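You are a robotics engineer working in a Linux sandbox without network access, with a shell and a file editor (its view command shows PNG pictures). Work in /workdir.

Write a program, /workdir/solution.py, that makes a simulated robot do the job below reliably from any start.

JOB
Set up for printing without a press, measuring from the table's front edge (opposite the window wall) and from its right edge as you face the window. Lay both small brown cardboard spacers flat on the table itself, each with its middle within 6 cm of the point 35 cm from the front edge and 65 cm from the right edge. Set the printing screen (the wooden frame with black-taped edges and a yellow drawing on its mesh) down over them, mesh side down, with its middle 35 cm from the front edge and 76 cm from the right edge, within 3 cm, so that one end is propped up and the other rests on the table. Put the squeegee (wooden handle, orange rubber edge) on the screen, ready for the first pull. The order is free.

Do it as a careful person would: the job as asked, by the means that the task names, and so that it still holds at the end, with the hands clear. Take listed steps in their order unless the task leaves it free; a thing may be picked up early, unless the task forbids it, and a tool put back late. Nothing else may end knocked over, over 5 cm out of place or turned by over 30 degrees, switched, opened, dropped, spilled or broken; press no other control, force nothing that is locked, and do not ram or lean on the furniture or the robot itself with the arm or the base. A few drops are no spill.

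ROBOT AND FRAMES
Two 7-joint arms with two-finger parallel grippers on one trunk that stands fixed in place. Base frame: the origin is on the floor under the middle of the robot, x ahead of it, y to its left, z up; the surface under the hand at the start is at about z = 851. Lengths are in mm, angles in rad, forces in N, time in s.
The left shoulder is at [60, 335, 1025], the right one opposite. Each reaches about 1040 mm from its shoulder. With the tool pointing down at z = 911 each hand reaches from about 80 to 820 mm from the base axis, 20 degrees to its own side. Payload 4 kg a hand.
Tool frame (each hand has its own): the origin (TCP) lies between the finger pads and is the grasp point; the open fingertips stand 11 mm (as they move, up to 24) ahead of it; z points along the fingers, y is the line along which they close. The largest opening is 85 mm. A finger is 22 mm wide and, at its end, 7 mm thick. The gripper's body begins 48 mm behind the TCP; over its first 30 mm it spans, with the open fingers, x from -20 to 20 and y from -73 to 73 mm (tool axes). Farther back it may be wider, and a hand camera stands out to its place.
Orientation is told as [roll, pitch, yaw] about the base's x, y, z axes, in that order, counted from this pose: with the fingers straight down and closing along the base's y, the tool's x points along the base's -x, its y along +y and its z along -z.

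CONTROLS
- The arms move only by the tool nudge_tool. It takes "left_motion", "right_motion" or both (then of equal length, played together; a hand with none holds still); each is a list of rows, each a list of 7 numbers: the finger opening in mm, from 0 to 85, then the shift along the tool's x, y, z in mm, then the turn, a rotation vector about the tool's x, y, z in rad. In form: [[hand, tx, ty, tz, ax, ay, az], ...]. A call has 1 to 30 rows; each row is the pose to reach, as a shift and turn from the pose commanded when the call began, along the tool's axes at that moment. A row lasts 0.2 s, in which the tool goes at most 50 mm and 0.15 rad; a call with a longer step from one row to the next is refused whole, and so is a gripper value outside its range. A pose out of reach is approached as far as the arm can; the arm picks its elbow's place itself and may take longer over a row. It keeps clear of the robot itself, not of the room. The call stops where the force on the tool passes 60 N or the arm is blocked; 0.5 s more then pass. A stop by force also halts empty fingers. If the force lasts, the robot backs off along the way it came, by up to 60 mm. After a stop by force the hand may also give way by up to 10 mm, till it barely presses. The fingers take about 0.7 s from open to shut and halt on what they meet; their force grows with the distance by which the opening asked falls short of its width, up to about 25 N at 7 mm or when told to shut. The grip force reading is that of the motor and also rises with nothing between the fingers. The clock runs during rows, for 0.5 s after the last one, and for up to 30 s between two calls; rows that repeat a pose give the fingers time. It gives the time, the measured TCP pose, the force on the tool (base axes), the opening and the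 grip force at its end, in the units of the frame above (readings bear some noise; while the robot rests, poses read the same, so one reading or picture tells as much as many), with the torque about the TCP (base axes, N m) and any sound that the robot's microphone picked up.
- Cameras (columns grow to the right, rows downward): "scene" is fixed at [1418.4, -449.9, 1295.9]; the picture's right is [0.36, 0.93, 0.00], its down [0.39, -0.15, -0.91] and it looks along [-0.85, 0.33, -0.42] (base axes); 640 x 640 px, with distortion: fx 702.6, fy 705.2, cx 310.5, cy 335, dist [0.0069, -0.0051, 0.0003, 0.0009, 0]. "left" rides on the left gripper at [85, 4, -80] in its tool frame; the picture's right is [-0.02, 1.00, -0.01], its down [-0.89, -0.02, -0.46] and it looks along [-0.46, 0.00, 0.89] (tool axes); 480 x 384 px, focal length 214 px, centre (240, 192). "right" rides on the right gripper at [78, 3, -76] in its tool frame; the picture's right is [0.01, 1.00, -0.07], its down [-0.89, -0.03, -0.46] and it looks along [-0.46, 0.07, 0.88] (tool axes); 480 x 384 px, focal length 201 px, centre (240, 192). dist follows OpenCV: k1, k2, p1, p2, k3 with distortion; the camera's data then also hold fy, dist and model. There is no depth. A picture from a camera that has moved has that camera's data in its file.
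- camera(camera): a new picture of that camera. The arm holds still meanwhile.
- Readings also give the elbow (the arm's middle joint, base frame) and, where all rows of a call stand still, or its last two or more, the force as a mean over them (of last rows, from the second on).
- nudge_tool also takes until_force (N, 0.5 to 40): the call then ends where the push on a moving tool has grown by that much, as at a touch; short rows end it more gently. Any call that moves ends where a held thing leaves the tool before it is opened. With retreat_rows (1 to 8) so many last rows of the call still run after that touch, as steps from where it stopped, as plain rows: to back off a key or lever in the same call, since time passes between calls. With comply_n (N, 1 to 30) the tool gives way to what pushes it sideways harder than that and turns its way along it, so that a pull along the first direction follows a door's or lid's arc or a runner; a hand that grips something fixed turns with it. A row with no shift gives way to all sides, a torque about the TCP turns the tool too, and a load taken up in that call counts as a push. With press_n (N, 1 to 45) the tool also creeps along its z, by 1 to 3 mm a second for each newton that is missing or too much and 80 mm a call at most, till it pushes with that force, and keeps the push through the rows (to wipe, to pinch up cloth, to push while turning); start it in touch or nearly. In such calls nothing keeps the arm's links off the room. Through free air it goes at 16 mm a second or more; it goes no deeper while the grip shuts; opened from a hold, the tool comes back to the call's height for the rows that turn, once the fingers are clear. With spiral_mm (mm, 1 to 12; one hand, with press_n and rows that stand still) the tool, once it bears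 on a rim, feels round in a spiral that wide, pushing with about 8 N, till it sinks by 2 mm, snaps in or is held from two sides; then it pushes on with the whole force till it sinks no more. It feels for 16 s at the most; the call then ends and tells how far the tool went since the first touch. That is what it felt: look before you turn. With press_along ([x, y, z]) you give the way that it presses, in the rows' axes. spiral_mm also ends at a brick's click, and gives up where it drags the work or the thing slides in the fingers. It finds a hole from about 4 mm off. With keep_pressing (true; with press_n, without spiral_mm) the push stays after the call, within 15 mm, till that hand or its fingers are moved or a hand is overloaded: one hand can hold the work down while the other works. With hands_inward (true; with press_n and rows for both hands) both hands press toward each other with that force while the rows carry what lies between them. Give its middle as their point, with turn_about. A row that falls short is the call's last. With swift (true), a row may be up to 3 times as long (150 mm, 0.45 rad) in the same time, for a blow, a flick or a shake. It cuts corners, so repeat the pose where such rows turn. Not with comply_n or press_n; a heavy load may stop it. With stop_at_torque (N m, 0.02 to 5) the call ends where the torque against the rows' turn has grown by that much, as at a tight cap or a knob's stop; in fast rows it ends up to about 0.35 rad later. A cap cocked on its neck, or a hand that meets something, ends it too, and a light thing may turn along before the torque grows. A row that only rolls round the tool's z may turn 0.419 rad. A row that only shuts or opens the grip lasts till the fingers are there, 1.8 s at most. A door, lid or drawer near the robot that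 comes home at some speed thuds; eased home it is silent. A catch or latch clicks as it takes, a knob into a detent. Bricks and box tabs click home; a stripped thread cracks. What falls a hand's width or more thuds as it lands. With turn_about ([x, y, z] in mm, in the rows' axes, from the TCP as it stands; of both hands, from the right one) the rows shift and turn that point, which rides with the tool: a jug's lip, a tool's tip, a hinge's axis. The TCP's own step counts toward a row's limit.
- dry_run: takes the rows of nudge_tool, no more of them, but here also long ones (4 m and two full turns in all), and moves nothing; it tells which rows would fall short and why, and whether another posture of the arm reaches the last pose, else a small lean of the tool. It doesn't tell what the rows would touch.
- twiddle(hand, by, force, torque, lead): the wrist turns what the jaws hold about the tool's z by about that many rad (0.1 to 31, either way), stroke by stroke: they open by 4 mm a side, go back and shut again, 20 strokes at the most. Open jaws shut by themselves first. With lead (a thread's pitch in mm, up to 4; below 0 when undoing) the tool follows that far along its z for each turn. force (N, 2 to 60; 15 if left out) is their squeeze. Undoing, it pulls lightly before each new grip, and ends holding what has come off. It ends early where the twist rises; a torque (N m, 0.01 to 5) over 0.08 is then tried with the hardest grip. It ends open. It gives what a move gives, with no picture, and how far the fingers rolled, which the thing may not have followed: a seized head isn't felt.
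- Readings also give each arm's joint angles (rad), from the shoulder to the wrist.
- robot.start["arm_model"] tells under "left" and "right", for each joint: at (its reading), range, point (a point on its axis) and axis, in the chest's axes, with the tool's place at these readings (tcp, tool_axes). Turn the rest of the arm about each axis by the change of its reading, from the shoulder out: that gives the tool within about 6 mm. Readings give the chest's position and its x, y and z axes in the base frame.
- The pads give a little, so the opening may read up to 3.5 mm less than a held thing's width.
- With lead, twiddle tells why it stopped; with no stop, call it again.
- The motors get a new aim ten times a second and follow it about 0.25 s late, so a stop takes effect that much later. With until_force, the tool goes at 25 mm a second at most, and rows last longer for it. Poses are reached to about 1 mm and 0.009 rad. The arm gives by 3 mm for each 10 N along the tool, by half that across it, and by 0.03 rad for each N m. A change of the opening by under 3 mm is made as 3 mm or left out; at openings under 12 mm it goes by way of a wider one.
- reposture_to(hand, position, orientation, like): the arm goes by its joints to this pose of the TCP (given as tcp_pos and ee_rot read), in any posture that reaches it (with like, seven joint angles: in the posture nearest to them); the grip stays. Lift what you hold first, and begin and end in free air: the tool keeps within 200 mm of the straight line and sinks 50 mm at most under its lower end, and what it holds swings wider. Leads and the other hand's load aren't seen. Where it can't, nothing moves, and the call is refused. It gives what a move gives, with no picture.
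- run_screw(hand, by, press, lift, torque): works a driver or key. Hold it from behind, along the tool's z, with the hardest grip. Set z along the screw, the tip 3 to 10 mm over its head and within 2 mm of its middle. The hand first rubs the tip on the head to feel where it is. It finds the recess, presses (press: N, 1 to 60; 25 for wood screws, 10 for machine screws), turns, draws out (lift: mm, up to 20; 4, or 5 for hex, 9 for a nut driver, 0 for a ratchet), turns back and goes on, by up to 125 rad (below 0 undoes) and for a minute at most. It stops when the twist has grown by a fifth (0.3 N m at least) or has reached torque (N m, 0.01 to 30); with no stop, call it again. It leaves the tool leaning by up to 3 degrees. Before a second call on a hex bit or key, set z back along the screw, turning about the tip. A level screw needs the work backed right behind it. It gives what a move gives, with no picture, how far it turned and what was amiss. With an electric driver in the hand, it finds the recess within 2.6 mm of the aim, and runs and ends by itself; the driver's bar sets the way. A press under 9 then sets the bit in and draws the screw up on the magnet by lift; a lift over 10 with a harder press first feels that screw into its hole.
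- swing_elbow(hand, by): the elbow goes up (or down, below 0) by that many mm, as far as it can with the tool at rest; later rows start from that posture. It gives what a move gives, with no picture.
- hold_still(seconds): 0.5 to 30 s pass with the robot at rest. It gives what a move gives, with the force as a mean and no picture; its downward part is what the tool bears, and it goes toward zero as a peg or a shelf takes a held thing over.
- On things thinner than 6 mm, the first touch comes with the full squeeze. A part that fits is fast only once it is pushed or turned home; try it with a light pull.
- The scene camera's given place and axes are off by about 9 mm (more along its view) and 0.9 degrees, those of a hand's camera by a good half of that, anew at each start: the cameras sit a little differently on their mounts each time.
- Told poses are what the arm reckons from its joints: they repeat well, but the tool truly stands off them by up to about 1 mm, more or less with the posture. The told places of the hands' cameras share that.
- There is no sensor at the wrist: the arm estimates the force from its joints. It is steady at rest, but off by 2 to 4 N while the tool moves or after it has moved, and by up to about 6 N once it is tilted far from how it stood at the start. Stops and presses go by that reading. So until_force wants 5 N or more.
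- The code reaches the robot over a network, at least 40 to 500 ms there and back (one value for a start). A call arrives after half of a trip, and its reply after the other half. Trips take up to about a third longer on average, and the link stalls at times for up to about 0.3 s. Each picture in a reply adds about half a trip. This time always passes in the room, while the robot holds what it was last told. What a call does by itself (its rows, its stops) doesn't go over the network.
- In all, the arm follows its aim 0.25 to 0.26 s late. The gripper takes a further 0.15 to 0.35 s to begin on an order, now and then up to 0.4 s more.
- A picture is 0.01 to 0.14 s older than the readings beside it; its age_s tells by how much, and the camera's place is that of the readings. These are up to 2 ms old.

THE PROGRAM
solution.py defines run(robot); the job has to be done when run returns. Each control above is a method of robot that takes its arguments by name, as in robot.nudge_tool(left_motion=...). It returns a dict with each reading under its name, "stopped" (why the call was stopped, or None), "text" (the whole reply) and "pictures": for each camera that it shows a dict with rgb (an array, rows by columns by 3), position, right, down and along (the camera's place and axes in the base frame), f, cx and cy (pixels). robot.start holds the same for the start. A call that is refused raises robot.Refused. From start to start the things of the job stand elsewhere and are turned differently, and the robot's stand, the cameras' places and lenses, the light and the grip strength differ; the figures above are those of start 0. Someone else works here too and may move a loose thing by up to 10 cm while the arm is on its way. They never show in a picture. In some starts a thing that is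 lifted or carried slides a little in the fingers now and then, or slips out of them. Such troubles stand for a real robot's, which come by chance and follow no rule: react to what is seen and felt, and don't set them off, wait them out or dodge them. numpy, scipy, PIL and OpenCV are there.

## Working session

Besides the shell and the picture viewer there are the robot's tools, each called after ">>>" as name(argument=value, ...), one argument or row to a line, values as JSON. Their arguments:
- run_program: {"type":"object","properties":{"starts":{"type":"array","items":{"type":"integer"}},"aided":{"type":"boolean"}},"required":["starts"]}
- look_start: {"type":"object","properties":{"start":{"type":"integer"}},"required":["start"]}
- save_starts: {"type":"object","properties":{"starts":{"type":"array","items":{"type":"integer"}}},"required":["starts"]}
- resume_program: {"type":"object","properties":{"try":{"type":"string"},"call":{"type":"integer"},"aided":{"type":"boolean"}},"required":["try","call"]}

Start 0 reads:
time: 0.0
left_tcp_pos: [435.7, 147.8, 1111.9]
left_ee_rot: [0.0, 0.0, 0.0]
left_force: [0.0, 0.0, 0.0]
left_torque: [0.0, 0.0, 0.0]
left_gripper_width: 85.2
left_finger_force: 0.1
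left_joint angles: [-0.044, 0.321, -0.714, 1.342, 0.208, 1.553, 2.494]
left_elbow: [188.9, 342.8, 1424.9]
right_tcp_pos: [414.7, -198.0, 1132.9]
right_ee_rot: [0.0, -0.002, 0.002]
right_force: [0.0, 0.0, 0.0]
right_torque: [0.0, 0.0, 0.0]
right_gripper_width: 85.2
right_finger_force: 0.1
right_joint angles: [-0.223, 0.216, -0.742, 1.395, 0.145, 1.585, 2.639]
right_elbow: [141.9, -356.0, 1437.1]
chest position: [0.0, 0.3, 1024.9]
chest axes: [[1.0, 0.0, 0.0], [0.0, 1.0, 0.0], [0.0, 0.0, 1.0]]
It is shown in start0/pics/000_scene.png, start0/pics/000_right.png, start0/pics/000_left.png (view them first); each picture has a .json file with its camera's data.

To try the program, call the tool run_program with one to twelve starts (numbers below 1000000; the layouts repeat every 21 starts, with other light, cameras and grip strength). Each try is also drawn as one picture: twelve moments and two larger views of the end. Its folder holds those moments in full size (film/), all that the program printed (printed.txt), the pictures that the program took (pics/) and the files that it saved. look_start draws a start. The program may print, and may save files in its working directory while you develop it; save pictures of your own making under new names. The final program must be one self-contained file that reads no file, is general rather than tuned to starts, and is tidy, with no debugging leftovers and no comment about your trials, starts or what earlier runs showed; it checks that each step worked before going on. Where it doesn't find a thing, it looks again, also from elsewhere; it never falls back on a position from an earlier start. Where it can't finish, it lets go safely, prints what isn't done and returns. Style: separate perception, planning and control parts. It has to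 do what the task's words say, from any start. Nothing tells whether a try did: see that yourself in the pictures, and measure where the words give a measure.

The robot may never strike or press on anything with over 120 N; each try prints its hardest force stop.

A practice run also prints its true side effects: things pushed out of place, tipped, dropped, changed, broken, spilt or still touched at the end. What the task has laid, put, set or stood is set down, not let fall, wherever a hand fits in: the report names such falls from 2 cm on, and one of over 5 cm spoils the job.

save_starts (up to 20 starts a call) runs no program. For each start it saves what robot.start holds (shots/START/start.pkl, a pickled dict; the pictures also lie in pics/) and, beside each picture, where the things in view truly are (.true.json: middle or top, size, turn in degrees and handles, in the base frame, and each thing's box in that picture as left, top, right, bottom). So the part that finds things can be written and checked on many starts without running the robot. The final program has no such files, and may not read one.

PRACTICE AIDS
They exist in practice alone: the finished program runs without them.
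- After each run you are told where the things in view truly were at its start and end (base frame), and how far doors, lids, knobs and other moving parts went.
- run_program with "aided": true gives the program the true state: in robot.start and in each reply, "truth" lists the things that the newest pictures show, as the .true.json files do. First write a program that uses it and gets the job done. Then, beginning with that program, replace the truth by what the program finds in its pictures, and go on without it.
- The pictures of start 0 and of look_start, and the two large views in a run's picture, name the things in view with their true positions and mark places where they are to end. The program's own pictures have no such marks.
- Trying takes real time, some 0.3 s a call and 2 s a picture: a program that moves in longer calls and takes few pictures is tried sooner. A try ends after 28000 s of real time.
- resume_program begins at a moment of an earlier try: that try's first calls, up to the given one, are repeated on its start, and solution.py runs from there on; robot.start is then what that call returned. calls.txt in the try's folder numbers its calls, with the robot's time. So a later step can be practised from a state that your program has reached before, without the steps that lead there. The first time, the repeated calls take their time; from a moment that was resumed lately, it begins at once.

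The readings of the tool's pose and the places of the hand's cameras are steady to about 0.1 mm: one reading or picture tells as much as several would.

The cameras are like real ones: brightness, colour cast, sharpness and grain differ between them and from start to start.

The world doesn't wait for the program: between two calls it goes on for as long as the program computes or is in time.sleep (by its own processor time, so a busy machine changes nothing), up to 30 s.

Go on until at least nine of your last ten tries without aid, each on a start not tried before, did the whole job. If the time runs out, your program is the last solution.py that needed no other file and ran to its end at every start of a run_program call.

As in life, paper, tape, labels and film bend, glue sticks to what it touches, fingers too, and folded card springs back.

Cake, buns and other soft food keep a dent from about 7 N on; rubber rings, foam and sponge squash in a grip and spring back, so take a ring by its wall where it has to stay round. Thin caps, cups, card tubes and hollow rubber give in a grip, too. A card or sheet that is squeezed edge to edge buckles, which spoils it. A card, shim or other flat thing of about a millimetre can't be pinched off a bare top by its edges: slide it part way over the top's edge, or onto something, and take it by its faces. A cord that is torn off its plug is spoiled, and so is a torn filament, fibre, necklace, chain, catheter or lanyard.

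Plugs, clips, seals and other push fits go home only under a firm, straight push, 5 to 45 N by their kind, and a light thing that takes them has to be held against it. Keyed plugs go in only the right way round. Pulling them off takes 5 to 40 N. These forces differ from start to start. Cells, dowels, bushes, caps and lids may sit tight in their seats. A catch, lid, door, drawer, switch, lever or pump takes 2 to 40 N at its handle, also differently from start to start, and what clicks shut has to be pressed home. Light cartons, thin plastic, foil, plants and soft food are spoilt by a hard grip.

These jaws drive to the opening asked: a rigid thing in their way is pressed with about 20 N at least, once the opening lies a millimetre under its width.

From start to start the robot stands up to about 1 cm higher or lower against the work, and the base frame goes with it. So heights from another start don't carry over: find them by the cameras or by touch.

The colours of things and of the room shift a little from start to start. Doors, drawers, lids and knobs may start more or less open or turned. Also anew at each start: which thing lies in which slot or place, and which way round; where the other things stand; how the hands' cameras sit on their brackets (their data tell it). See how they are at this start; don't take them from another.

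```bash
cd /workdir; ls -laR . | head -50; cat start0/pics/*.json; nproc; free -g; python3 -c "import cv2, scipy, numpy; print(cv2.__version__, scipy.__version__, numpy.__version__)"
```

```text
.:
total 16
drwxr-xr-x  4 agent agent 4096 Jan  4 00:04 .
drwxr-xr-x 22 root  root  4096 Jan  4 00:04 ..
drwxr-xr-x  2 agent agent 4096 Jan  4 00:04 pics
drwxr-xr-x  3 agent agent 4096 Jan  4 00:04 start0

./pics:
total 8
drwxr-xr-x 2 agent agent 4096 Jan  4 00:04 .
drwxr-xr-x 4 agent agent 4096 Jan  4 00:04 ..

./start0:
total 12
drwxr-xr-x 3 agent agent 4096 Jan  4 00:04 .
drwxr-xr-x 4 agent agent 4096 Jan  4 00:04 ..
drwxr-xr-x 2 agent agent 4096 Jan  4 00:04 pics

./start0/pics:
total 924
drwxr-xr-x 2 agent agent   4096 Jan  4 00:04 .
drwxr-xr-x 3 agent agent   4096 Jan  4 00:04 ..
-rw-r--r-- 1 agent agent    196 Jan  1  1970 000_left.json
-rw-r--r-- 1 agent agent 222921 Jan  1  1970 000_left.png
-rw-r--r-- 1 agent agent    198 Jan  1  1970 000_right.json
-rw-r--r-- 1 agent agent 232589 Jan  1  1970 000_right.png
-rw-r--r-- 1 agent agent    274 Jan  1  1970 000_scene.json
-rw-r--r-- 1 agent agent 463523 Jan  1  1970 000_scene.png
{"position": [349.3, 152.4, 1191.2], "right": [0.0177, 0.9998, 0.0099], "down": [0.8857, -0.0203, 0.4638], "along": [0.4639, 0.0006, -0.8859], "f": 213.7, "cx": 240.0, "cy": 192.0, "age_s": 0.026}{"position": [336.1, -195.7, 1208.3], "right": [-0.0105, 0.9973, 0.0732], "down": [0.8849, -0.0249, 0.4652], "along": [0.4657, 0.0696, -0.8821], "f": 201.1, "cx": 240.0, "cy": 192.0, "age_s": 0.023}{"position": [1418.4, -449.9, 1295.9], "right": [0.3595, 0.9331, 0.0], "down": [0.3947, -0.1521, -0.9061], "along": [-0.8456, 0.3258, -0.423], "f": 702.6, "cx": 310.5, "cy": 335.0, "fy": 705.2, "dist": [0.0069, -0.0051, 0.0003, 0.0009, 0], "model": "radial", "age_s":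 0.032}2
               total        used        free      shared  buff/cache   available
Mem:               3           0           3           0           0           3
Swap:              0           0           0
4.12.0 1.16.1 2.3.5
```

View /workdir/start0/pics/000_scene.png

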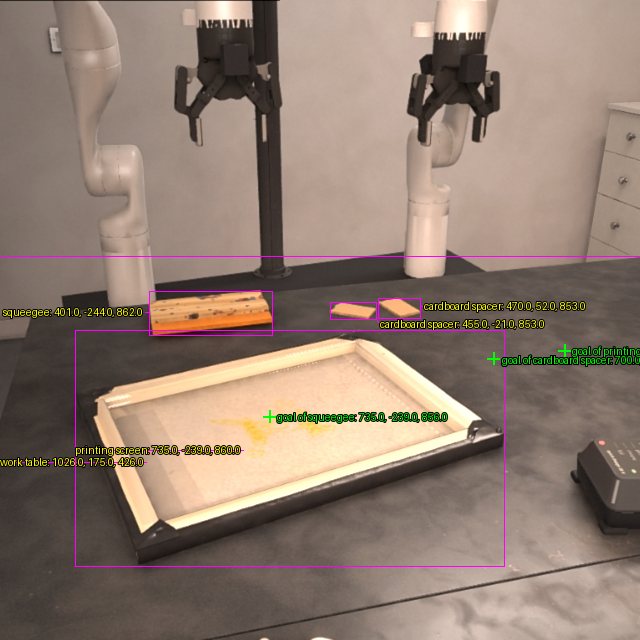

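View /workdir/start0/pics/000_left.png

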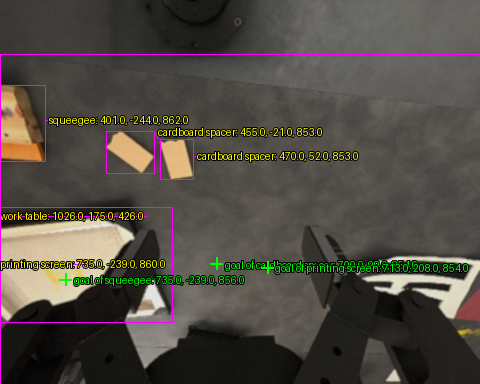

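View /workdir/start0/pics/000_right.png

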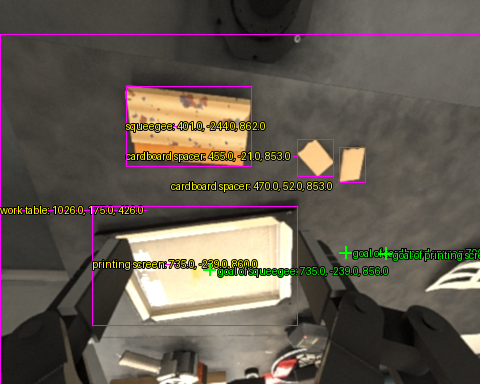

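>>> save_starts(
  starts=[0,1,2,3,4,5,6,7,8,9,10,11,12,13,14,15,16,17,18,19],
)

```text
shots/0: start.pkl, pics/000_scene.true.json, pics/000_right.true.json, pics/000_left.true.json
shots/1: start.pkl, pics/000_scene.true.json, pics/000_right.true.json, pics/000_left.true.json
shots/2: start.pkl, pics/000_scene.true.json, pics/000_right.true.json, pics/000_left.true.json
shots/3: start.pkl, pics/000_scene.true.json, pics/000_right.true.json, pics/000_left.true.json
shots/4: start.pkl, pics/000_scene.true.json, pics/000_right.true.json, pics/000_left.true.json
shots/5: start.pkl, pics/000_scene.true.json, pics/000_right.true.json, pics/000_left.true.json
shots/6: start.pkl, pics/000_scene.true.json, pics/000_right.true.json, pics/000_left.true.json
shots/7: start.pkl, pics/000_scene.true.json, pics/000_right.true.json, pics/000_left.true.json
shots/8: start.pkl, pics/000_scene.true.json, pics/000_right.true.json, pics/000_left.true.json
shots/9: start.pkl, pics/000_scene.true.json, pics/000_right.true.json, pics/000_left.true.json
shots/10: start.pkl, pics/000_scene.true.json, pics/000_right.true.json, pics/000_left.true.json
shots/11: start.pkl, pics/000_scene.true.json, pics/000_right.true.json, pics/000_left.true.json
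shots/12: start.pkl, pics/000_scene.true.json, pics/000_right.true.json, pics/000_left.true.json
shots/13: start.pkl, pics/000_scene.true.json, pics/000_right.true.json, pics/000_left.true.json
shots/14: start.pkl, pics/000_scene.true.json, pics/000_right.true.json, pics/000_left.true.json
shots/15: start.pkl, pics/000_scene.true.json, pics/000_right.true.json, pics/000_left.true.json
shots/16: start.pkl, pics/000_scene.true.json, pics/000_right.true.json, pics/000_left.true.json
shots/17: start.pkl, pics/000_scene.true.json, pics/000_right.true.json, pics/000_left.true.json
shots/18: start.pkl, pics/000_scene.true.json, pics/000_right.true.json, pics/000_left.true.json
shots/19: start.pkl, pics/000_scene.true.json, pics/000_right.true.json, pics/000_left.true.json
```

>>> look_start(
  start=1,
)

```text
time: 0.0
left_tcp_pos: [431.6, 330.2, 1104.3]
left_ee_rot: [-0.001, -0.002, -0.001]
left_force: [0.0, 0.0, 0.0]
left_torque: [0.0, 0.0, 0.0]
left_gripper_width: 85.2
left_finger_force: 0.0
left_joint angles: [2.065, -0.415, 1.627, 1.55, 0.414, 1.566, 2.709]
left_elbow: [149.0, 469.0, 1412.0]
right_tcp_pos: [439.0, -137.3, 1068.8]
right_ee_rot: [-0.002, 0.0, 0.0]
right_force: [0.0, 0.0, 0.0]
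right_torque: [0.0, 0.0, 0.0]
right_gripper_width: 85.2
right_finger_force: 0.1
right_joint angles: [-0.017, 0.354, -0.702, 1.44, 0.229, 1.431, 2.456]
right_elbow: [202.1, -339.0, 1420.9]
chest position: [0.1, -0.1, 1024.9]
chest axes: [[1.0, -0.0002, 0.0], [0.0002, 1.0, 0.0], [0.0, 0.0, 1.0]]
pictures: runs/002_start1/pics/000_scene.png, runs/002_start1/pics/000_right.png, runs/002_start1/pics/000_left.png
```

```bash
cd /workdir; ls shots/0 shots/0/pics; cat shots/0/pics/*.true.json; python3 -c "
import pickle
d=pickle.load(open('shots/0/start.pkl','rb'))
for k,v in d.items():
    if k=='pictures':
        for c,p in v.items():
            print(c,{a:(b if a!='rgb' else (b.shape,b.dtype)) for a,b in p.items()})
    else: print(k,repr(v))
"
```

```text
shots/0:
pics
start.pkl

shots/0/pics:
000_left.json
000_left.png
000_left.true.json
000_right.json
000_right.png
000_right.true.json
000_scene.json
000_scene.png
000_scene.true.json
{"time_s": 0.0, "things": [{"name": "cardboard spacer", "centre": [455.0, -21.0, 853.0], "size": [38.0, 64.0, 4.0], "yaw": 136.0, "tilt": 0, "foot_top_z": [851.0, 855.0], "box": [106, 131, 154, 173]}, {"name": "work table", "centre": [1026.0, 175.0, 426.0], "size": [1532.0, 1330.0, 850.0], "yaw": -97.0, "tilt": 0, "foot_top_z": [1.0, 851.0], "box": [0, 54, 480, 384]}, {"name": "cardboard spacer", "centre": [470.0, 52.0, 853.0], "size": [38.0, 64.0, 4.0], "yaw": 96.0, "tilt": 0, "foot_top_z": [851.0, 855.0], "box": [160, 139, 193, 179]}, {"name": "printing screen", "centre": [735.0, -239.0, 860.0], "size": [406.0, 308.0, 18.0], "yaw": -84.0, "tilt": 0, "foot_top_z": [851.0, 869.0], "box": [0, 207, 172, 322]}, {"name": "squeegee", "centre": [401.0, -244.0, 862.0], "size": [180.0, 107.0, 22.0], "yaw": 84.0, "tilt": 0, "foot_top_z": [851.0, 873.0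], "box": [0, 85, 45, 161]}]}{"time_s": 0.0, "things": [{"name": "cardboard spacer", "centre": [455.0, -21.0, 853.0], "size": [38.0, 64.0, 4.0], "yaw": 136.0, "tilt": 0, "foot_top_z": [851.0, 855.0], "box": [297, 139, 333, 176]}, {"name": "work table", "centre": [1026.0, 175.0, 426.0], "size": [1532.0, 1330.0, 850.0], "yaw": -97.0, "tilt": 0, "foot_top_z": [1.0, 851.0], "box": [0, 34, 480, 384]}, {"name": "cardboard spacer", "centre": [470.0, 52.0, 853.0], "size": [38.0, 64.0, 4.0], "yaw": 96.0, "tilt": 0, "foot_top_z": [851.0, 855.0], "box": [339, 147, 365, 182]}, {"name": "printing screen", "centre": [735.0, -239.0, 860.0], "size": [406.0, 308.0, 18.0], "yaw": -84.0, "tilt": 0, "foot_top_z": [851.0, 869.0], "box": [92, 206, 297, 325]}, {"name": "squeegee", "centre": [401.0, -244.0, 862.0], "size": [180.0, 107.0, 22.0], "yaw": 84.0, "tilt": 0, "foot_top_z": [851.0, 873.0], "box": [126, 86, 251, 166]}]}{"time_s": 0.0, "things": [{"name": "cardboard spacer", "centre": [455.0, -21.0, 853.0], "size": [38.0, 64.0, 4.0], "yaw": 136.0, "tilt": 0, "foot_top_z": [851.0, 855.0], "box": [330, 302, 376, 319]}, {"name": "work table", "centre": [1026.0, 175.0, 426.0], "size": [1532.0, 1330.0, 850.0], "yaw": -97.0, "tilt": 0, "foot_top_z": [1.0, 851.0], "box": [-23, 256, 645, 671]}, {"name": "cardboard spacer", "centre": [470.0, 52.0, 853.0], "size": [38.0, 64.0, 4.0], "yaw": 96.0, "tilt": 0, "foot_top_z": [851.0, 855.0], "box": [378, 298, 420, 318]}, {"name": "printing screen", "centre": [735.0, -239.0, 860.0], "size": [406.0, 308.0, 18.0], "yaw": -84.0, "tilt": 0, "foot_top_z": [851.0, 869.0], "box": [75, 330, 504, 566]}, {"name": "squeegee", "centre": [401.0, -244.0, 862.0], "size": [180.0, 107.0, 22.0], "yaw": 84.0, "tilt": 0, "foot_top_z": [851.0, 873.0], "box": [149, 291, 272, 335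]}]}stopped None
text 'time: 0.0\nleft_tcp_pos: [435.7, 147.8, 1111.9]\nleft_ee_rot: [0.0, 0.0, 0.0]\nleft_force: [0.0, 0.0, 0.0]\nleft_torque: [0.0, 0.0, 0.0]\nleft_gripper_width: 85.2\nleft_finger_force: 0.1\nleft_joint angles: [-0.044, 0.321, -0.714, 1.342, 0.208, 1.553, 2.494]\nleft_elbow: [188.9, 342.8, 1424.9]\nright_tcp_pos: [414.7, -198.0, 1132.9]\nright_ee_rot: [0.0, -0.002, 0.002]\nright_force: [0.0, 0.0, 0.0]\nright_torque: [0.0, 0.0, 0.0]\nright_gripper_width: 85.2\nright_finger_force: 0.1\nright_joint angles: [-0.223, 0.216, -0.742, 1.395, 0.145, 1.585, 2.639]\nright_elbow: [141.9, -356.0, 1437.1]\nchest position: [0.0, 0.3, 1024.9]\nchest axes: [[1.0, 0.0, 0.0], [0.0, 1.0, 0.0], [0.0, 0.0, 1.0]]'
time 0.0
left_tcp_pos [435.7, 147.8, 1111.9]
left_ee_rot [0.0, 0.0, 0.0]
left_force [0.0, 0.0, 0.0]
left_torque [0.0, 0.0, 0.0]
left_gripper_width 85.2
left_finger_force 0.1
left_joint angles [-0.044, 0.321, -0.714, 1.342, 0.208, 1.553, 2.494]
left_elbow [188.9, 342.8, 1424.9]
right_tcp_pos [414.7, -198.0, 1132.9]
right_ee_rot [0.0, -0.002, 0.002]
right_force [0.0, 0.0, 0.0]
right_torque [0.0, 0.0, 0.0]
right_gripper_width 85.2
right_finger_force 0.1
right_joint angles [-0.223, 0.216, -0.742, 1.395, 0.145, 1.585, 2.639]
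right_elbow [141.9, -356.0, 1437.1]
chest position [0.0, 0.3, 1024.9]
chest axes [[1.0, 0.0, 0.0], [0.0, 1.0, 0.0], [0.0, 0.0, 1.0]]
scene {'position': array([1418.4, -449.9, 1295.9]), 'right': array([0.3595, 0.9331, 0.    ]), 'down': array([ 0.3947, -0.1521, -0.9061]), 'along': array([-0.8456,  0.3258, -0.423 ]), 'f': 702.6, 'cx': 310.5, 'cy': 335.0, 'fy': 705.2, 'dist': array([ 0.0069, -0.0051,  0.0003,  0.0009,  0.    ]), 'model': 'radial', 'age_s': 0.032, 'rgb': ((640, 640, 3), dtype('uint8'))}
right {'position': array([ 336.1, -195.7, 1208.3]), 'right': array([-0.0105,  0.9973,  0.0732]), 'down': array([ 0.8849, -0.0249,  0.4652]), 'along': array([ 0.4657,  0.0696, -0.8821]), 'f': 201.1, 'cx': 240.0, 'cy': 192.0, 'age_s': 0.023, 'rgb': ((384, 480, 3), dtype('uint8'))}
left {'position': array([ 349.3,  152.4, 1191.2]), 'right': array([0.0177, 0.9998, 0.0099]), 'down': array([ 0.8857, -0.0203,  0.4638]), 'along': array([ 4.639e-01,  6.000e-04, -8.859e-01]), 'f': 213.7, 'cx': 240.0, 'cy': 192.0, 'age_s': 0.026, 'rgb': ((384, 480, 3), dtype('uint8'))}
arm_model {'left': {'at': [-0.04451, 0.32132, -0.71297, 1.34146, 0.20787, 1.55282, 2.49477], 'range': [[-3.05433, 3.05433], [-2.19911, 2.19911], [-3.05433, 3.05433], [0.03491, 2.53073], [-3.05433, 3.05433], [-2.04204, 2.04204], [-3.05433, 3.05433]], 'point': [[60.0, 330.0, -128.4], [59.8, 335.4, 0.0], [125.9, 344.7, 199.6], [188.5, 342.7, 400.5], [351.1, 212.2, 398.3], [435.6, 148.2, 396.5], [435.6, 148.0, 229.1]], 'axis': [[0.0, 0.0, -1.0], [-0.0444, 0.999, 0.0], [0.3155, 0.014, 0.9488], [0.5864, 0.7832, -0.2066], [0.7982, -0.6021, -0.017], [0.6022, 0.7983, -0.0003], [0.0006, -0.0008, -1.0]], 'slides': [False, False, False, False, False, False, False], 'tcp': [435.7, 147.8, 87.0], 'tool_axes': [[-1.0, -0.0005, -0.0006], [-0.0005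, 1.0, -0.0008], [0.0006, -0.0008, -1.0]]}, 'right': {'at': [-0.22358, 0.21625, -0.74142, 1.39522, 0.14539, 1.58424, 2.63841], 'range': [[-3.05433, 3.05433], [-2.19911, 2.19911], [-3.05433, 3.05433], [0.03491, 2.53073], [-3.05433, 3.05433], [-2.04204, 2.04204], [-3.05433, 3.05433]], 'point': [[60.0, -330.0, -128.4], [58.8, -335.2, 0.0], [101.4, -351.5, 205.5], [142.4, -356.0, 411.9], [321.8, -249.8, 415.9], [414.5, -198.5, 417.4], [414.6, -198.2, 250.0]], 'axis': [[0.0, 0.0, 1.0], [0.2217, 0.9751, 0.0], [-0.2093, 0.0476, -0.9767], [-0.4798, 0.8653, 0.145], [-0.8755, -0.4829, -0.0147], [-0.483, 0.8756, 0.0002], [-0.001, -0.0008, 1.0]], 'slides': [False, False, False, False, False, False, False], 'tcp': [414.7, -198.1, 107.9], 'tool_axes': [[-1.0, -0.001, -0.001], [-0.001, 1.0, 0.0008], [0.001, 0.0008, -1.0]]}}
```

>>> save_starts(
  starts=[20,21,22,23,24,25,26,27,28,29,30,31,32,33,34,35,36,37,38,39],
)

```text
shots/20: start.pkl, pics/000_scene.true.json, pics/000_right.true.json, pics/000_left.true.json
shots/21: start.pkl, pics/000_scene.true.json, pics/000_right.true.json, pics/000_left.true.json
shots/22: start.pkl, pics/000_scene.true.json, pics/000_right.true.json, pics/000_left.true.json
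shots/23: start.pkl, pics/000_scene.true.json, pics/000_right.true.json, pics/000_left.true.json
shots/24: start.pkl, pics/000_scene.true.json, pics/000_right.true.json, pics/000_left.true.json
shots/25: start.pkl, pics/000_scene.true.json, pics/000_right.true.json, pics/000_left.true.json
shots/26: start.pkl, pics/000_scene.true.json, pics/000_right.true.json, pics/000_left.true.json
shots/27: start.pkl, pics/000_scene.true.json, pics/000_right.true.json, pics/000_left.true.json
shots/28: start.pkl, pics/000_scene.true.json, pics/000_right.true.json, pics/000_left.true.json
shots/29: start.pkl, pics/000_scene.true.json, pics/000_right.true.json, pics/000_left.true.json
shots/30: start.pkl, pics/000_scene.true.json, pics/000_right.true.json, pics/000_left.true.json
shots/31: start.pkl, pics/000_scene.true.json, pics/000_right.true.json, pics/000_left.true.json
shots/32: start.pkl, pics/000_scene.true.json, pics/000_right.true.json, pics/000_left.true.json
shots/33: start.pkl, pics/000_scene.true.json, pics/000_right.true.json, pics/000_left.true.json
shots/34: start.pkl, pics/000_scene.true.json, pics/000_right.true.json, pics/000_left.true.json
shots/35: start.pkl, pics/000_scene.true.json, pics/000_right.true.json, pics/000_left.true.json
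shots/36: start.pkl, pics/000_scene.true.json, pics/000_right.true.json, pics/000_left.true.json
shots/37: start.pkl, pics/000_scene.true.json, pics/000_right.true.json, pics/000_left.true.json
shots/38: start.pkl, pics/000_scene.true.json, pics/000_right.true.json, pics/000_left.true.json
shots/39: start.pkl, pics/000_scene.true.json, pics/000_right.true.json, pics/000_left.true.json
```

```bash
cd /workdir; mkdir -p dev; cat > dev/common.py <<'E'
import json,pickle,glob,numpy as np,cv2
def truth(s):
    out=[]
    for c in ('scene','left','right'):
        for t in json.load(open(f'/workdir/shots/{s}/pics/000_{c}.true.json'))['things']:
            if not any(o['name']==t['name'] and o['centre']==t['centre'] for o in out): out.append(t)
    return out
def start(s): return pickle.load(open(f'/workdir/shots/{s}/start.pkl','rb'))
def sheet(imgs,cols,fn,scale=1.0):
    imgs=[cv2.resize(i,None,fx=scale,fy=scale,interpolation=cv2.INTER_AREA if scale<1 else cv2.INTER_CUBIC) for i in imgs]
    H=max(i.shape[0] for i in imgs);W=max(i.shape[1] for i in imgs)
    rows=(len(imgs)+cols-1)//cols
    o=np.zeros((rows*H,cols*W,3),np.uint8)
    for k,i in enumerate(imgs):
        if i.ndim==2: i=np.dstack([i]*3)
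        o[k//cols*H:k//cols*H+i.shape[0],k%cols*W:k%cols*W+i.shape[1]]=i
    cv2.imwrite(fn,o[...,::-1])
E
cd dev; python3 -c "
from common import *
for s in range(40):
    T=truth(s);d=start(s)
    print(s,d['left_tcp_pos'],d['right_tcp_pos'],d['pictures']['scene']['position'],d['pictures']['scene']['f'],d['chest position'])
    for t in sorted(T,key=lambda t:t['name']): print('    ',t['name'],t['centre'],t['size'],t['yaw'],t['tilt'],t['foot_top_z'])
for k in range(3):
    sheet([start(s)['pictures']['scene']['rgb'] for s in range(k*9,k*9+9)],3,f'sheet{k}.png',0.9)
" | head -140
```

```text
0 [435.7, 147.8, 1111.9] [414.7, -198.0, 1132.9] [1418.4 -449.9 1295.9] 702.6 [0.0, 0.3, 1024.9]
     cardboard spacer [455.0, -21.0, 853.0] [38.0, 64.0, 4.0] 136.0 0 [851.0, 855.0]
     cardboard spacer [470.0, 52.0, 853.0] [38.0, 64.0, 4.0] 96.0 0 [851.0, 855.0]
     printing screen [735.0, -239.0, 860.0] [406.0, 308.0, 18.0] -84.0 0 [851.0, 869.0]
     squeegee [401.0, -244.0, 862.0] [180.0, 107.0, 22.0] 84.0 0 [851.0, 873.0]
     work table [1026.0, 175.0, 426.0] [1532.0, 1330.0, 850.0] -97.0 0 [1.0, 851.0]
1 [431.6, 330.2, 1104.3] [439.0, -137.3, 1068.8] [ 936.7 -903.1 1255.8] 596.4 [0.1, -0.1, 1024.9]
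     cardboard spacer [429.0, 101.0, 849.0] [38.0, 64.0, 4.0] 115.0 0 [847.0, 851.0]
     cardboard spacer [428.0, 328.0, 849.0] [38.0, 64.0, 4.0] -122.0 0 [847.0, 851.0]Traceback (most recent call last):
  File "<string>", line 6, in <module>
    for t in sorted(T,key=lambda t:t['name']): print('    ',t['name'],t['centre'],t['size'],t['yaw'],t['tilt'],t['foot_top_z'])
                                                                                  ~^^^^^^^^
KeyError: 'size'
```

View /workdir/runs/002_start1/pics/000_scene.png

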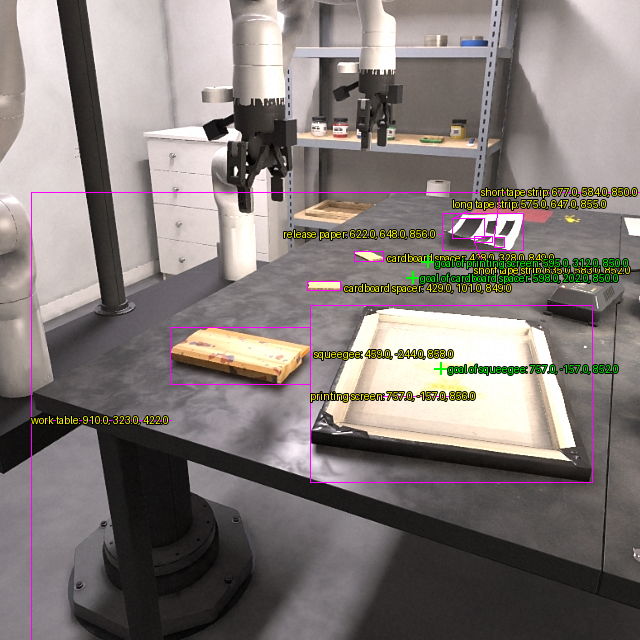

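```bash
cd /workdir/dev; python3 -c "
from common import *
for s in range(40):
    T=truth(s);d=start(s)
    print(s,d['left_tcp_pos'],d['right_tcp_pos'],d['pictures']['scene']['position'],d['pictures']['scene']['f'])
    if s>22: continue
    for t in sorted(T,key=lambda t:t['name']):
        if 'tape' in t['name']: continue
        print('    ',t['name'][-8:],t.get('centre'),t.get('size'),t.get('yaw'),t.get('tilt'),t.get('foot_top_z'))
for k in range(4):
    sheet([start(s)['pictures']['scene']['rgb'] for s in range(k*9,k*9+9)],3,f'sheet{k}.png',0.9)
" | sed 's/\.0//g'
```

```text
0 [435.7, 147.8, 1111.9] [414.7, -198, 1132.9] [1418.4 -449.9 1295.9] 702.6
     d spacer [455, -21, 853] [38, 64, 4] 136 0 [851, 855]
     d spacer [470, 52, 853] [38, 64, 4] 96 0 [851, 855]
     g screen [735, -239, 860] [406, 308, 18] -84 0 [851, 869]
     squeegee [401, -244, 862] [180, 107, 22] 84 0 [851, 873]
     rk table [1026, 175, 426] [1532, 1330, 850] -97 0 [1, 851]
1 [431.6, 330.2, 1104.3] [439, -137.3, 1068.8] [ 936.7 -903.1 1255.8] 596.4
     d spacer [429, 101, 849] [38, 64, 4] 115 0 [847, 851]
     d spacer [428, 328, 849] [38, 64, 4] -122 0 [847, 851]
     g screen [757, -157, 856] [406, 308, 18] -76 0 [847, 865]
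     se paper [622, 648, 856] None None None None
     squeegee [459, -244, 858] [180, 107, 22] -176 0 [847, 869]
     rk table [910, 323, 422] [1532, 1330, 850] -89 0 [-3, 847]
2 [442.6, 315.6, 1079.8] [372.7, -50.3, 1158] [1210.8 -749.4 1174.7] 841.2
     d spacer [424, 119, 859] [38, 64, 4] -157 0 [857, 861]
     d spacer [384, 286, 859] [38, 64, 4] 43 0 [857, 861]
     g screen [806, -90, 866] [406, 308, 18] -72 0 [857, 875]
     se paper [606, 665, 866] None None None None
     squeegee [432, -63, 868] [180, 107, 22] -123 0 [857, 879]
     rk table [914, 360, 432] [1532, 1330, 850] -85 0 [7, 857]
3 [402.9, 221.6, 1110.4] [446.8, -110, 1085.2] [1395.1  457.5 1328.9] 524.5
     d spacer [517, 4, 847] [38, 64, 4] -107 0 [845, 849]
     d spacer [498, 132, 847] [38, 64, 4] -171 0 [845, 849]
     g screen [845, -151, 854] [406, 308, 18] -72 0 [845, 863]
     squeegee [518, -168, 856] [180, 107, 22] -82 0 [845, 867]
     rk table [978, 313, 420] [1532, 1330, 850] -84 0 [-5, 845]
4 [426.7, 171.7, 1143.5] [443.3, -121, 1076.8] [1521.5 -220.2 1326.3] 577.7
     d spacer [482, 35, 855] [38, 64, 4] -143 0 [853, 857]
     d spacer [520, 117, 855] [38, 64, 4] -103 0 [853, 857]
     g screen [787, -234, 862] [406, 308, 18] -80 0 [853, 871]
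     squeegee [426, -111, 864] [180, 107, 22] 91 0 [853, 875]
     rk table [1004, 251, 428] [1532, 1330, 850] -93 0 [3, 853]
5 [358.4, 114, 1158.4] [359.9, -109.4, 1152.2] [ 726.1  838.8 1241.7] 508.1
     d spacer [399, 51, 855] [38, 64, 4] 145 0 [853, 857]
     d spacer [379, 198, 855] [38, 64, 4] -97 0 [853, 857]
     g screen [797, -269, 862] [406, 308, 18] -77 0 [853, 871]
     squeegee [369, -279, 864] [180, 107, 22] -123 0 [853, 875]
     rk table [931, 222, 428] [1532, 1330, 850] -90 0 [4, 853]
6 [457.1, 293.7, 1120.3] [350.2, -138.4, 1158.3] [ 889.1 -858.  1369.9] 671.3
     d spacer [410, 47, 854] [38, 64, 4] 87 0 [852, 856]
     d spacer [405, 132, 854] [38, 64, 4] 104 0 [852, 856]
     g screen [688, -150, 861] [406, 308, 18] -75 0 [852, 870]
     squeegee [365, -176, 863] [180, 107, 22] -128 0 [852, 874]
     rk table [910, 316, 427] [1532, 1330, 850] -88 0 [2, 852]
7 [427.4, 335.8, 1151.8] [455.3, -65.2, 1110.4] [1527.8 -165.  1174.6] 696.1
     d spacer [420, 65, 859] [38, 64, 4] 120 0 [857, 861]
     d spacer [399, 301, 859] [38, 64, 4] -43 0 [857, 861]
     g screen [784, -86, 866] [406, 308, 18] -71 0 [857, 875]
     squeegee [487, -191, 868] [180, 107, 22] -31 0 [857, 879]
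     rk table [894, 406, 432] [1532, 1330, 850] -84 0 [7, 857]
8 [460.1, 289.6, 1090.1] [433.5, -153.4, 1115.1] [  801.7 -1079.1  1197.6] 489.9
     d spacer [444, 34, 854] [38, 64, 4] -1 0 [852, 856]
     d spacer [462, 209, 854] [38, 64, 4] 155 0 [852, 856]
     g screen [836, -216, 861] [406, 308, 18] -76 0 [852, 870]
     se paper [671, 580, 861] None None None None
     squeegee [370, -137, 863] [180, 107, 22] -84 0 [852, 874]
     rk table [960, 258, 427] [1532, 1330, 850] -88 0 [2, 852]
9 [468.5, 276.1, 1101.8] [421.7, -182.2, 1116] [1249.7 -716.1 1297.7] 712
     d spacer [482, 56, 853] [38, 64, 4] 8 0 [851, 855]
     d spacer [478, 169, 853] [38, 64, 4] -118 0 [851, 855]
     g screen [785, -154, 860] [406, 308, 18] -71 0 [851, 869]
     se paper [619, 615, 860] None None None None
     squeegee [474, -395, 862] [180, 107, 22] -26 0 [851, 873]
     rk table [931, 315, 426] [1532, 1330, 850] -84 0 [1, 851]
10 [443.8, 120.7, 1064.1] [413.6, -199.7, 1154.7] [1006.4 -996.3 1297.7] 669.7
     d spacer [469, 37, 851] [38, 64, 4] 54 0 [849, 853]
     d spacer [457, 220, 851] [38, 64, 4] -85 0 [849, 853]
     g screen [728, -258, 858] [406, 308, 18] -79 0 [849, 867]
     squeegee [408, -481, 860] [180, 107, 22] 117 0 [849, 871]
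     rk table [951, 187, 424] [1532, 1330, 850] -92 0 [0, 850]
11 [409.2, 209.8, 1130.5] [433, -152.9, 1105.1] [1386.5 -289.2 1289.6] 666.7
     d spacer [391, 63, 846] [38, 64, 4] 163 0 [844, 848]
     d spacer [431, 233, 846] [38, 64, 4] 60 0 [844, 848]
     g screen [678, -176, 853] [406, 308, 18] -77 0 [844, 862]
     squeegee [366, -343, 855] [180, 107, 22] -84 0 [844, 866]
     rk table [920, 287, 420] [1532, 1330, 850] -90 0 [-6, 844]
12 [479.5, 254.9, 1052.4] [442, -126.6, 1077.7] [ 903.1  838.7 1392.3] 530.9
     d spacer [431, 57, 847] [38, 64, 4] -117 0 [845, 849]
     d spacer [442, 325, 847] [38, 64, 4] 18 0 [845, 849]
     g screen [768, -199, 854] [406, 308, 18] -78 0 [845, 863]
     se paper [704, 574, 853] None None None None
     squeegee [440, -298, 856] [180, 107, 22] 176 0 [845, 867]
     rk table [978, 238, 420] [1532, 1330, 850] -91 0 [-5, 845]
13 [453.8, 299.9, 1107.2] [427.1, -170, 1135.4] [ 1080.3 -1212.2  1376.5] 772.9
     d spacer [504, 30, 847] [38, 64, 4] -104 0 [845, 849]
     d spacer [450, 209, 847] [38, 64, 4] -160 0 [845, 849]
     g screen [823, -119, 854] [406, 308, 18] -74 0 [845, 863]
     squeegee [474, -277, 856] [180, 107, 22] -12 0 [845, 867]
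     rk table [930, 350, 420] [1532, 1330, 850] -86 0 [-5, 845]
14 [436.8, 144.2, 1107.7] [499.5, -213.8, 1047] [1349.4 -766.9 1170.9] 856.8
     d spacer [445, 93, 849] [38, 64, 4] 141 0 [847, 851]
     d spacer [460, 227, 849] [38, 64, 4] 135 0 [847, 851]
     g screen [797, -272, 856] [406, 308, 18] -77 0 [847, 865]
     squeegee [443, -329, 858] [180, 107, 22] 132 0 [847, 869]
     rk table [963, 204, 422] [1532, 1330, 850] -90 0 [-3, 847]
15 [405.5, 217.2, 1125.7] [430.5, -161.6, 1138.4] [ 632.   872.8 1398. ] 605.8
     d spacer [441, 90, 848] [38, 64, 4] -118 0 [846, 850]
     d spacer [466, 261, 848] [38, 64, 4] -77 0 [846, 850]
     g screen [813, -237, 855] [406, 308, 18] -80 0 [846, 864]
     squeegee [361, -144, 857] [180, 107, 22] 130 0 [846, 868]
     rk table [978, 246, 421] [1532, 1330, 850] -93 0 [-4, 846]
16 [356.1, 121.2, 1153.8] [378.8, -260.9, 1146.9] [1337.4  449.3 1160.8] 514.7
     d spacer [452, -65, 855] [38, 64, 4] -39 0 [853, 857]
     d spacer [502, 29, 855] [38, 64, 4] -150 0 [853, 857]
     g screen [797, -367, 862] [406, 308, 18] -84 0 [853, 871]
     squeegee [403, -345, 864] [180, 107, 22] -163 0 [853, 875]
     rk table [1002, 107, 428] [1532, 1330, 850] -97 0 [4, 853]
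17 [444.5, 118.2, 1117.3] [410.3, -207.3, 1154.3] [ 1021.  -1036.5  1194.3] 713.5
     d spacer [518, 27, 856] [38, 64, 4] -91 0 [854, 858]
     d spacer [566, 120, 856] [38, 64, 4] -113 0 [854, 858]
     g screen [768, -308, 863] [406, 308, 18] -82 0 [854, 872]
     squeegee [385, -378, 865] [180, 107, 22] 95 0 [854, 876]
     rk table [1030, 152, 429] [1532, 1330, 850] -95 0 [4, 854]
18 [432.4, 156.5, 1085] [418.7, -190.9, 1124.1] [1523.3 -516.2 1231.7] 792.2
     d spacer [503, -36, 855] [38, 64, 4] -19 0 [853, 857]
     d spacer [456, 111, 855] [38, 64, 4] -91 0 [853, 857]
     g screen [880, -189, 862] [406, 308, 18] -76 0 [853, 871]
     squeegee [460, -330, 864] [180, 107, 22] 170 0 [853, 875]
     rk table [1002, 286, 428] [1532, 1330, 850] -88 0 [3, 853]
19 [508.6, 191.9, 1048] [501.5, -208.8, 1052.5] [1479.1 -502.5 1300.8] 763.6
     d spacer [436, -93, 852] [38, 64, 4] 141 0 [850, 854]
     d spacer [450, 64, 852] [38, 64, 4] -153 0 [850, 854]
     g screen [814, -253, 859] [406, 308, 18] -76 0 [850, 868]
     squeegee [525, -379, 861] [180, 107, 22] 62 0 [850, 872]
     rk table [985, 245, 425] [1532, 1330, 850] -89 0 [0, 850]
20 [451, 89.2, 1074.4] [462.7, -285.1, 1052.1] [1556.4 -200.9 1141.5] 526
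     d spacer [463, -95, 844] [38, 64, 4] -10 0 [842, 846]
     d spacer [493, 113, 844] [38, 64, 4] 175 0 [842, 846]
     g screen [782, -308, 851] [406, 308, 18] -81 0 [842, 860]
     squeegee [372, -316, 853] [180, 107, 22] -58 0 [842, 864]
     rk table [964, 150, 417] [1532, 1330, 850] -94 0 [-8, 842]
21 [431, 160.5, 1088.8] [427.3, -170.3, 1095.6] [1055.3 -895.1 1299. ] 752.9
     d spacer [455, -21, 858] [38, 64, 4] 136 0 [856, 860]
     d spacer [470, 52, 858] [38, 64, 4] 96 0 [856, 860]
     g screen [735, -239, 865] [406, 308, 18] -84 0 [856, 874]
     squeegee [401, -244, 867] [180, 107, 22] 84 0 [856, 878]
     rk table [1026, 175, 431] [1532, 1330, 850] -97 0 [6, 856]
22 [453.8, 299.3, 1065.8] [358.1, -115.2, 1155.2] [1328.7 -583.7 1300.5] 753.6
     d spacer [429, 101, 855] [38, 64, 4] 115 0 [853, 857]
     d spacer [428, 328, 855] [38, 64, 4] -122 0 [853, 857]
     g screen [757, -157, 862] [406, 308, 18] -76 0 [853, 871]
     se paper [622, 648, 862] None None None None
     squeegee [459, -244, 864] [180, 107, 22] -176 0 [853, 875]
     rk table [910, 323, 428] [1532, 1330, 850] -89 0 [3, 853]
23 [510.7, 369.7, 1084.5] [375.1, -29.3, 1058.4] [1437.5 -301.6 1415.7] 665
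24 [414.5, 199, 1130.6] [446, -110.8, 1134.4] [ 939.4  819.9 1279.7] 578.4
25 [486.8, 241.7, 1073.1] [429, -165.3, 1058] [1483.9  253.5 1248.4] 520.9
26 [431.2, 158.9, 1146.6] [434.8, -148.7, 1098.7] [1501.  -168.6 1389.8] 591.2
27 [405.7, 215.2, 1088.1] [448.6, -98.6, 1076.2] [1397.2  214.5 1257.6] 544.8
28 [547.5, 369.2, 1070.4] [374.5, -34.3, 1056.1] [1533.7  -74.7 1210.3] 640.1
29 [405.6, 216.2, 1115.6] [440.4, -132.3, 1136.9] [1471.2  359.6 1207.7] 519.1
30 [432.4, 154.6, 1080] [435, -148.5, 1108.6] [1506.   -37.3 1248.9] 592.6
31 [444.9, 117.3, 1062.9] [490.9, -233.4, 1059.2] [ 943.3  697.3 1246.4] 470.6
32 [423.3, 179.1, 1065.8] [351.4, -133.7, 1166.1] [1020.2 -860.9 1187.7] 709.4
33 [393.7, 238.4, 1125.5] [359.1, -112.4, 1163.5] [  793.  -1000.1  1218.4] 489
34 [466.5, 279.1, 1083.4] [449.7, -96.7, 1091.5] [1416.5 -515.7 1283.3] 747.7
35 [425.1, 175.4, 1113.4] [411.1, -206.7, 1090.7] [1520.1 -318.1 1346.8] 684.4
36 [415.9, 197.7, 1144.6] [440.2, -132.6, 1117.1] [ 855.4  898.1 1166.8] 560.1
37 [445.1, 116, 1081.3] [377.9, -262.2, 1154.7] [1490.6 -515.4 1355.8] 660
38 [432.4, 156.9, 1131.7] [423.3, -179, 1065.3] [1440.9 -505.2 1344.3] 710.5
39 [423.1, 179.9, 1123.8] [431.3, -159.7, 1055.3] [1027.2 -973.4 1271.2] 527.6
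```

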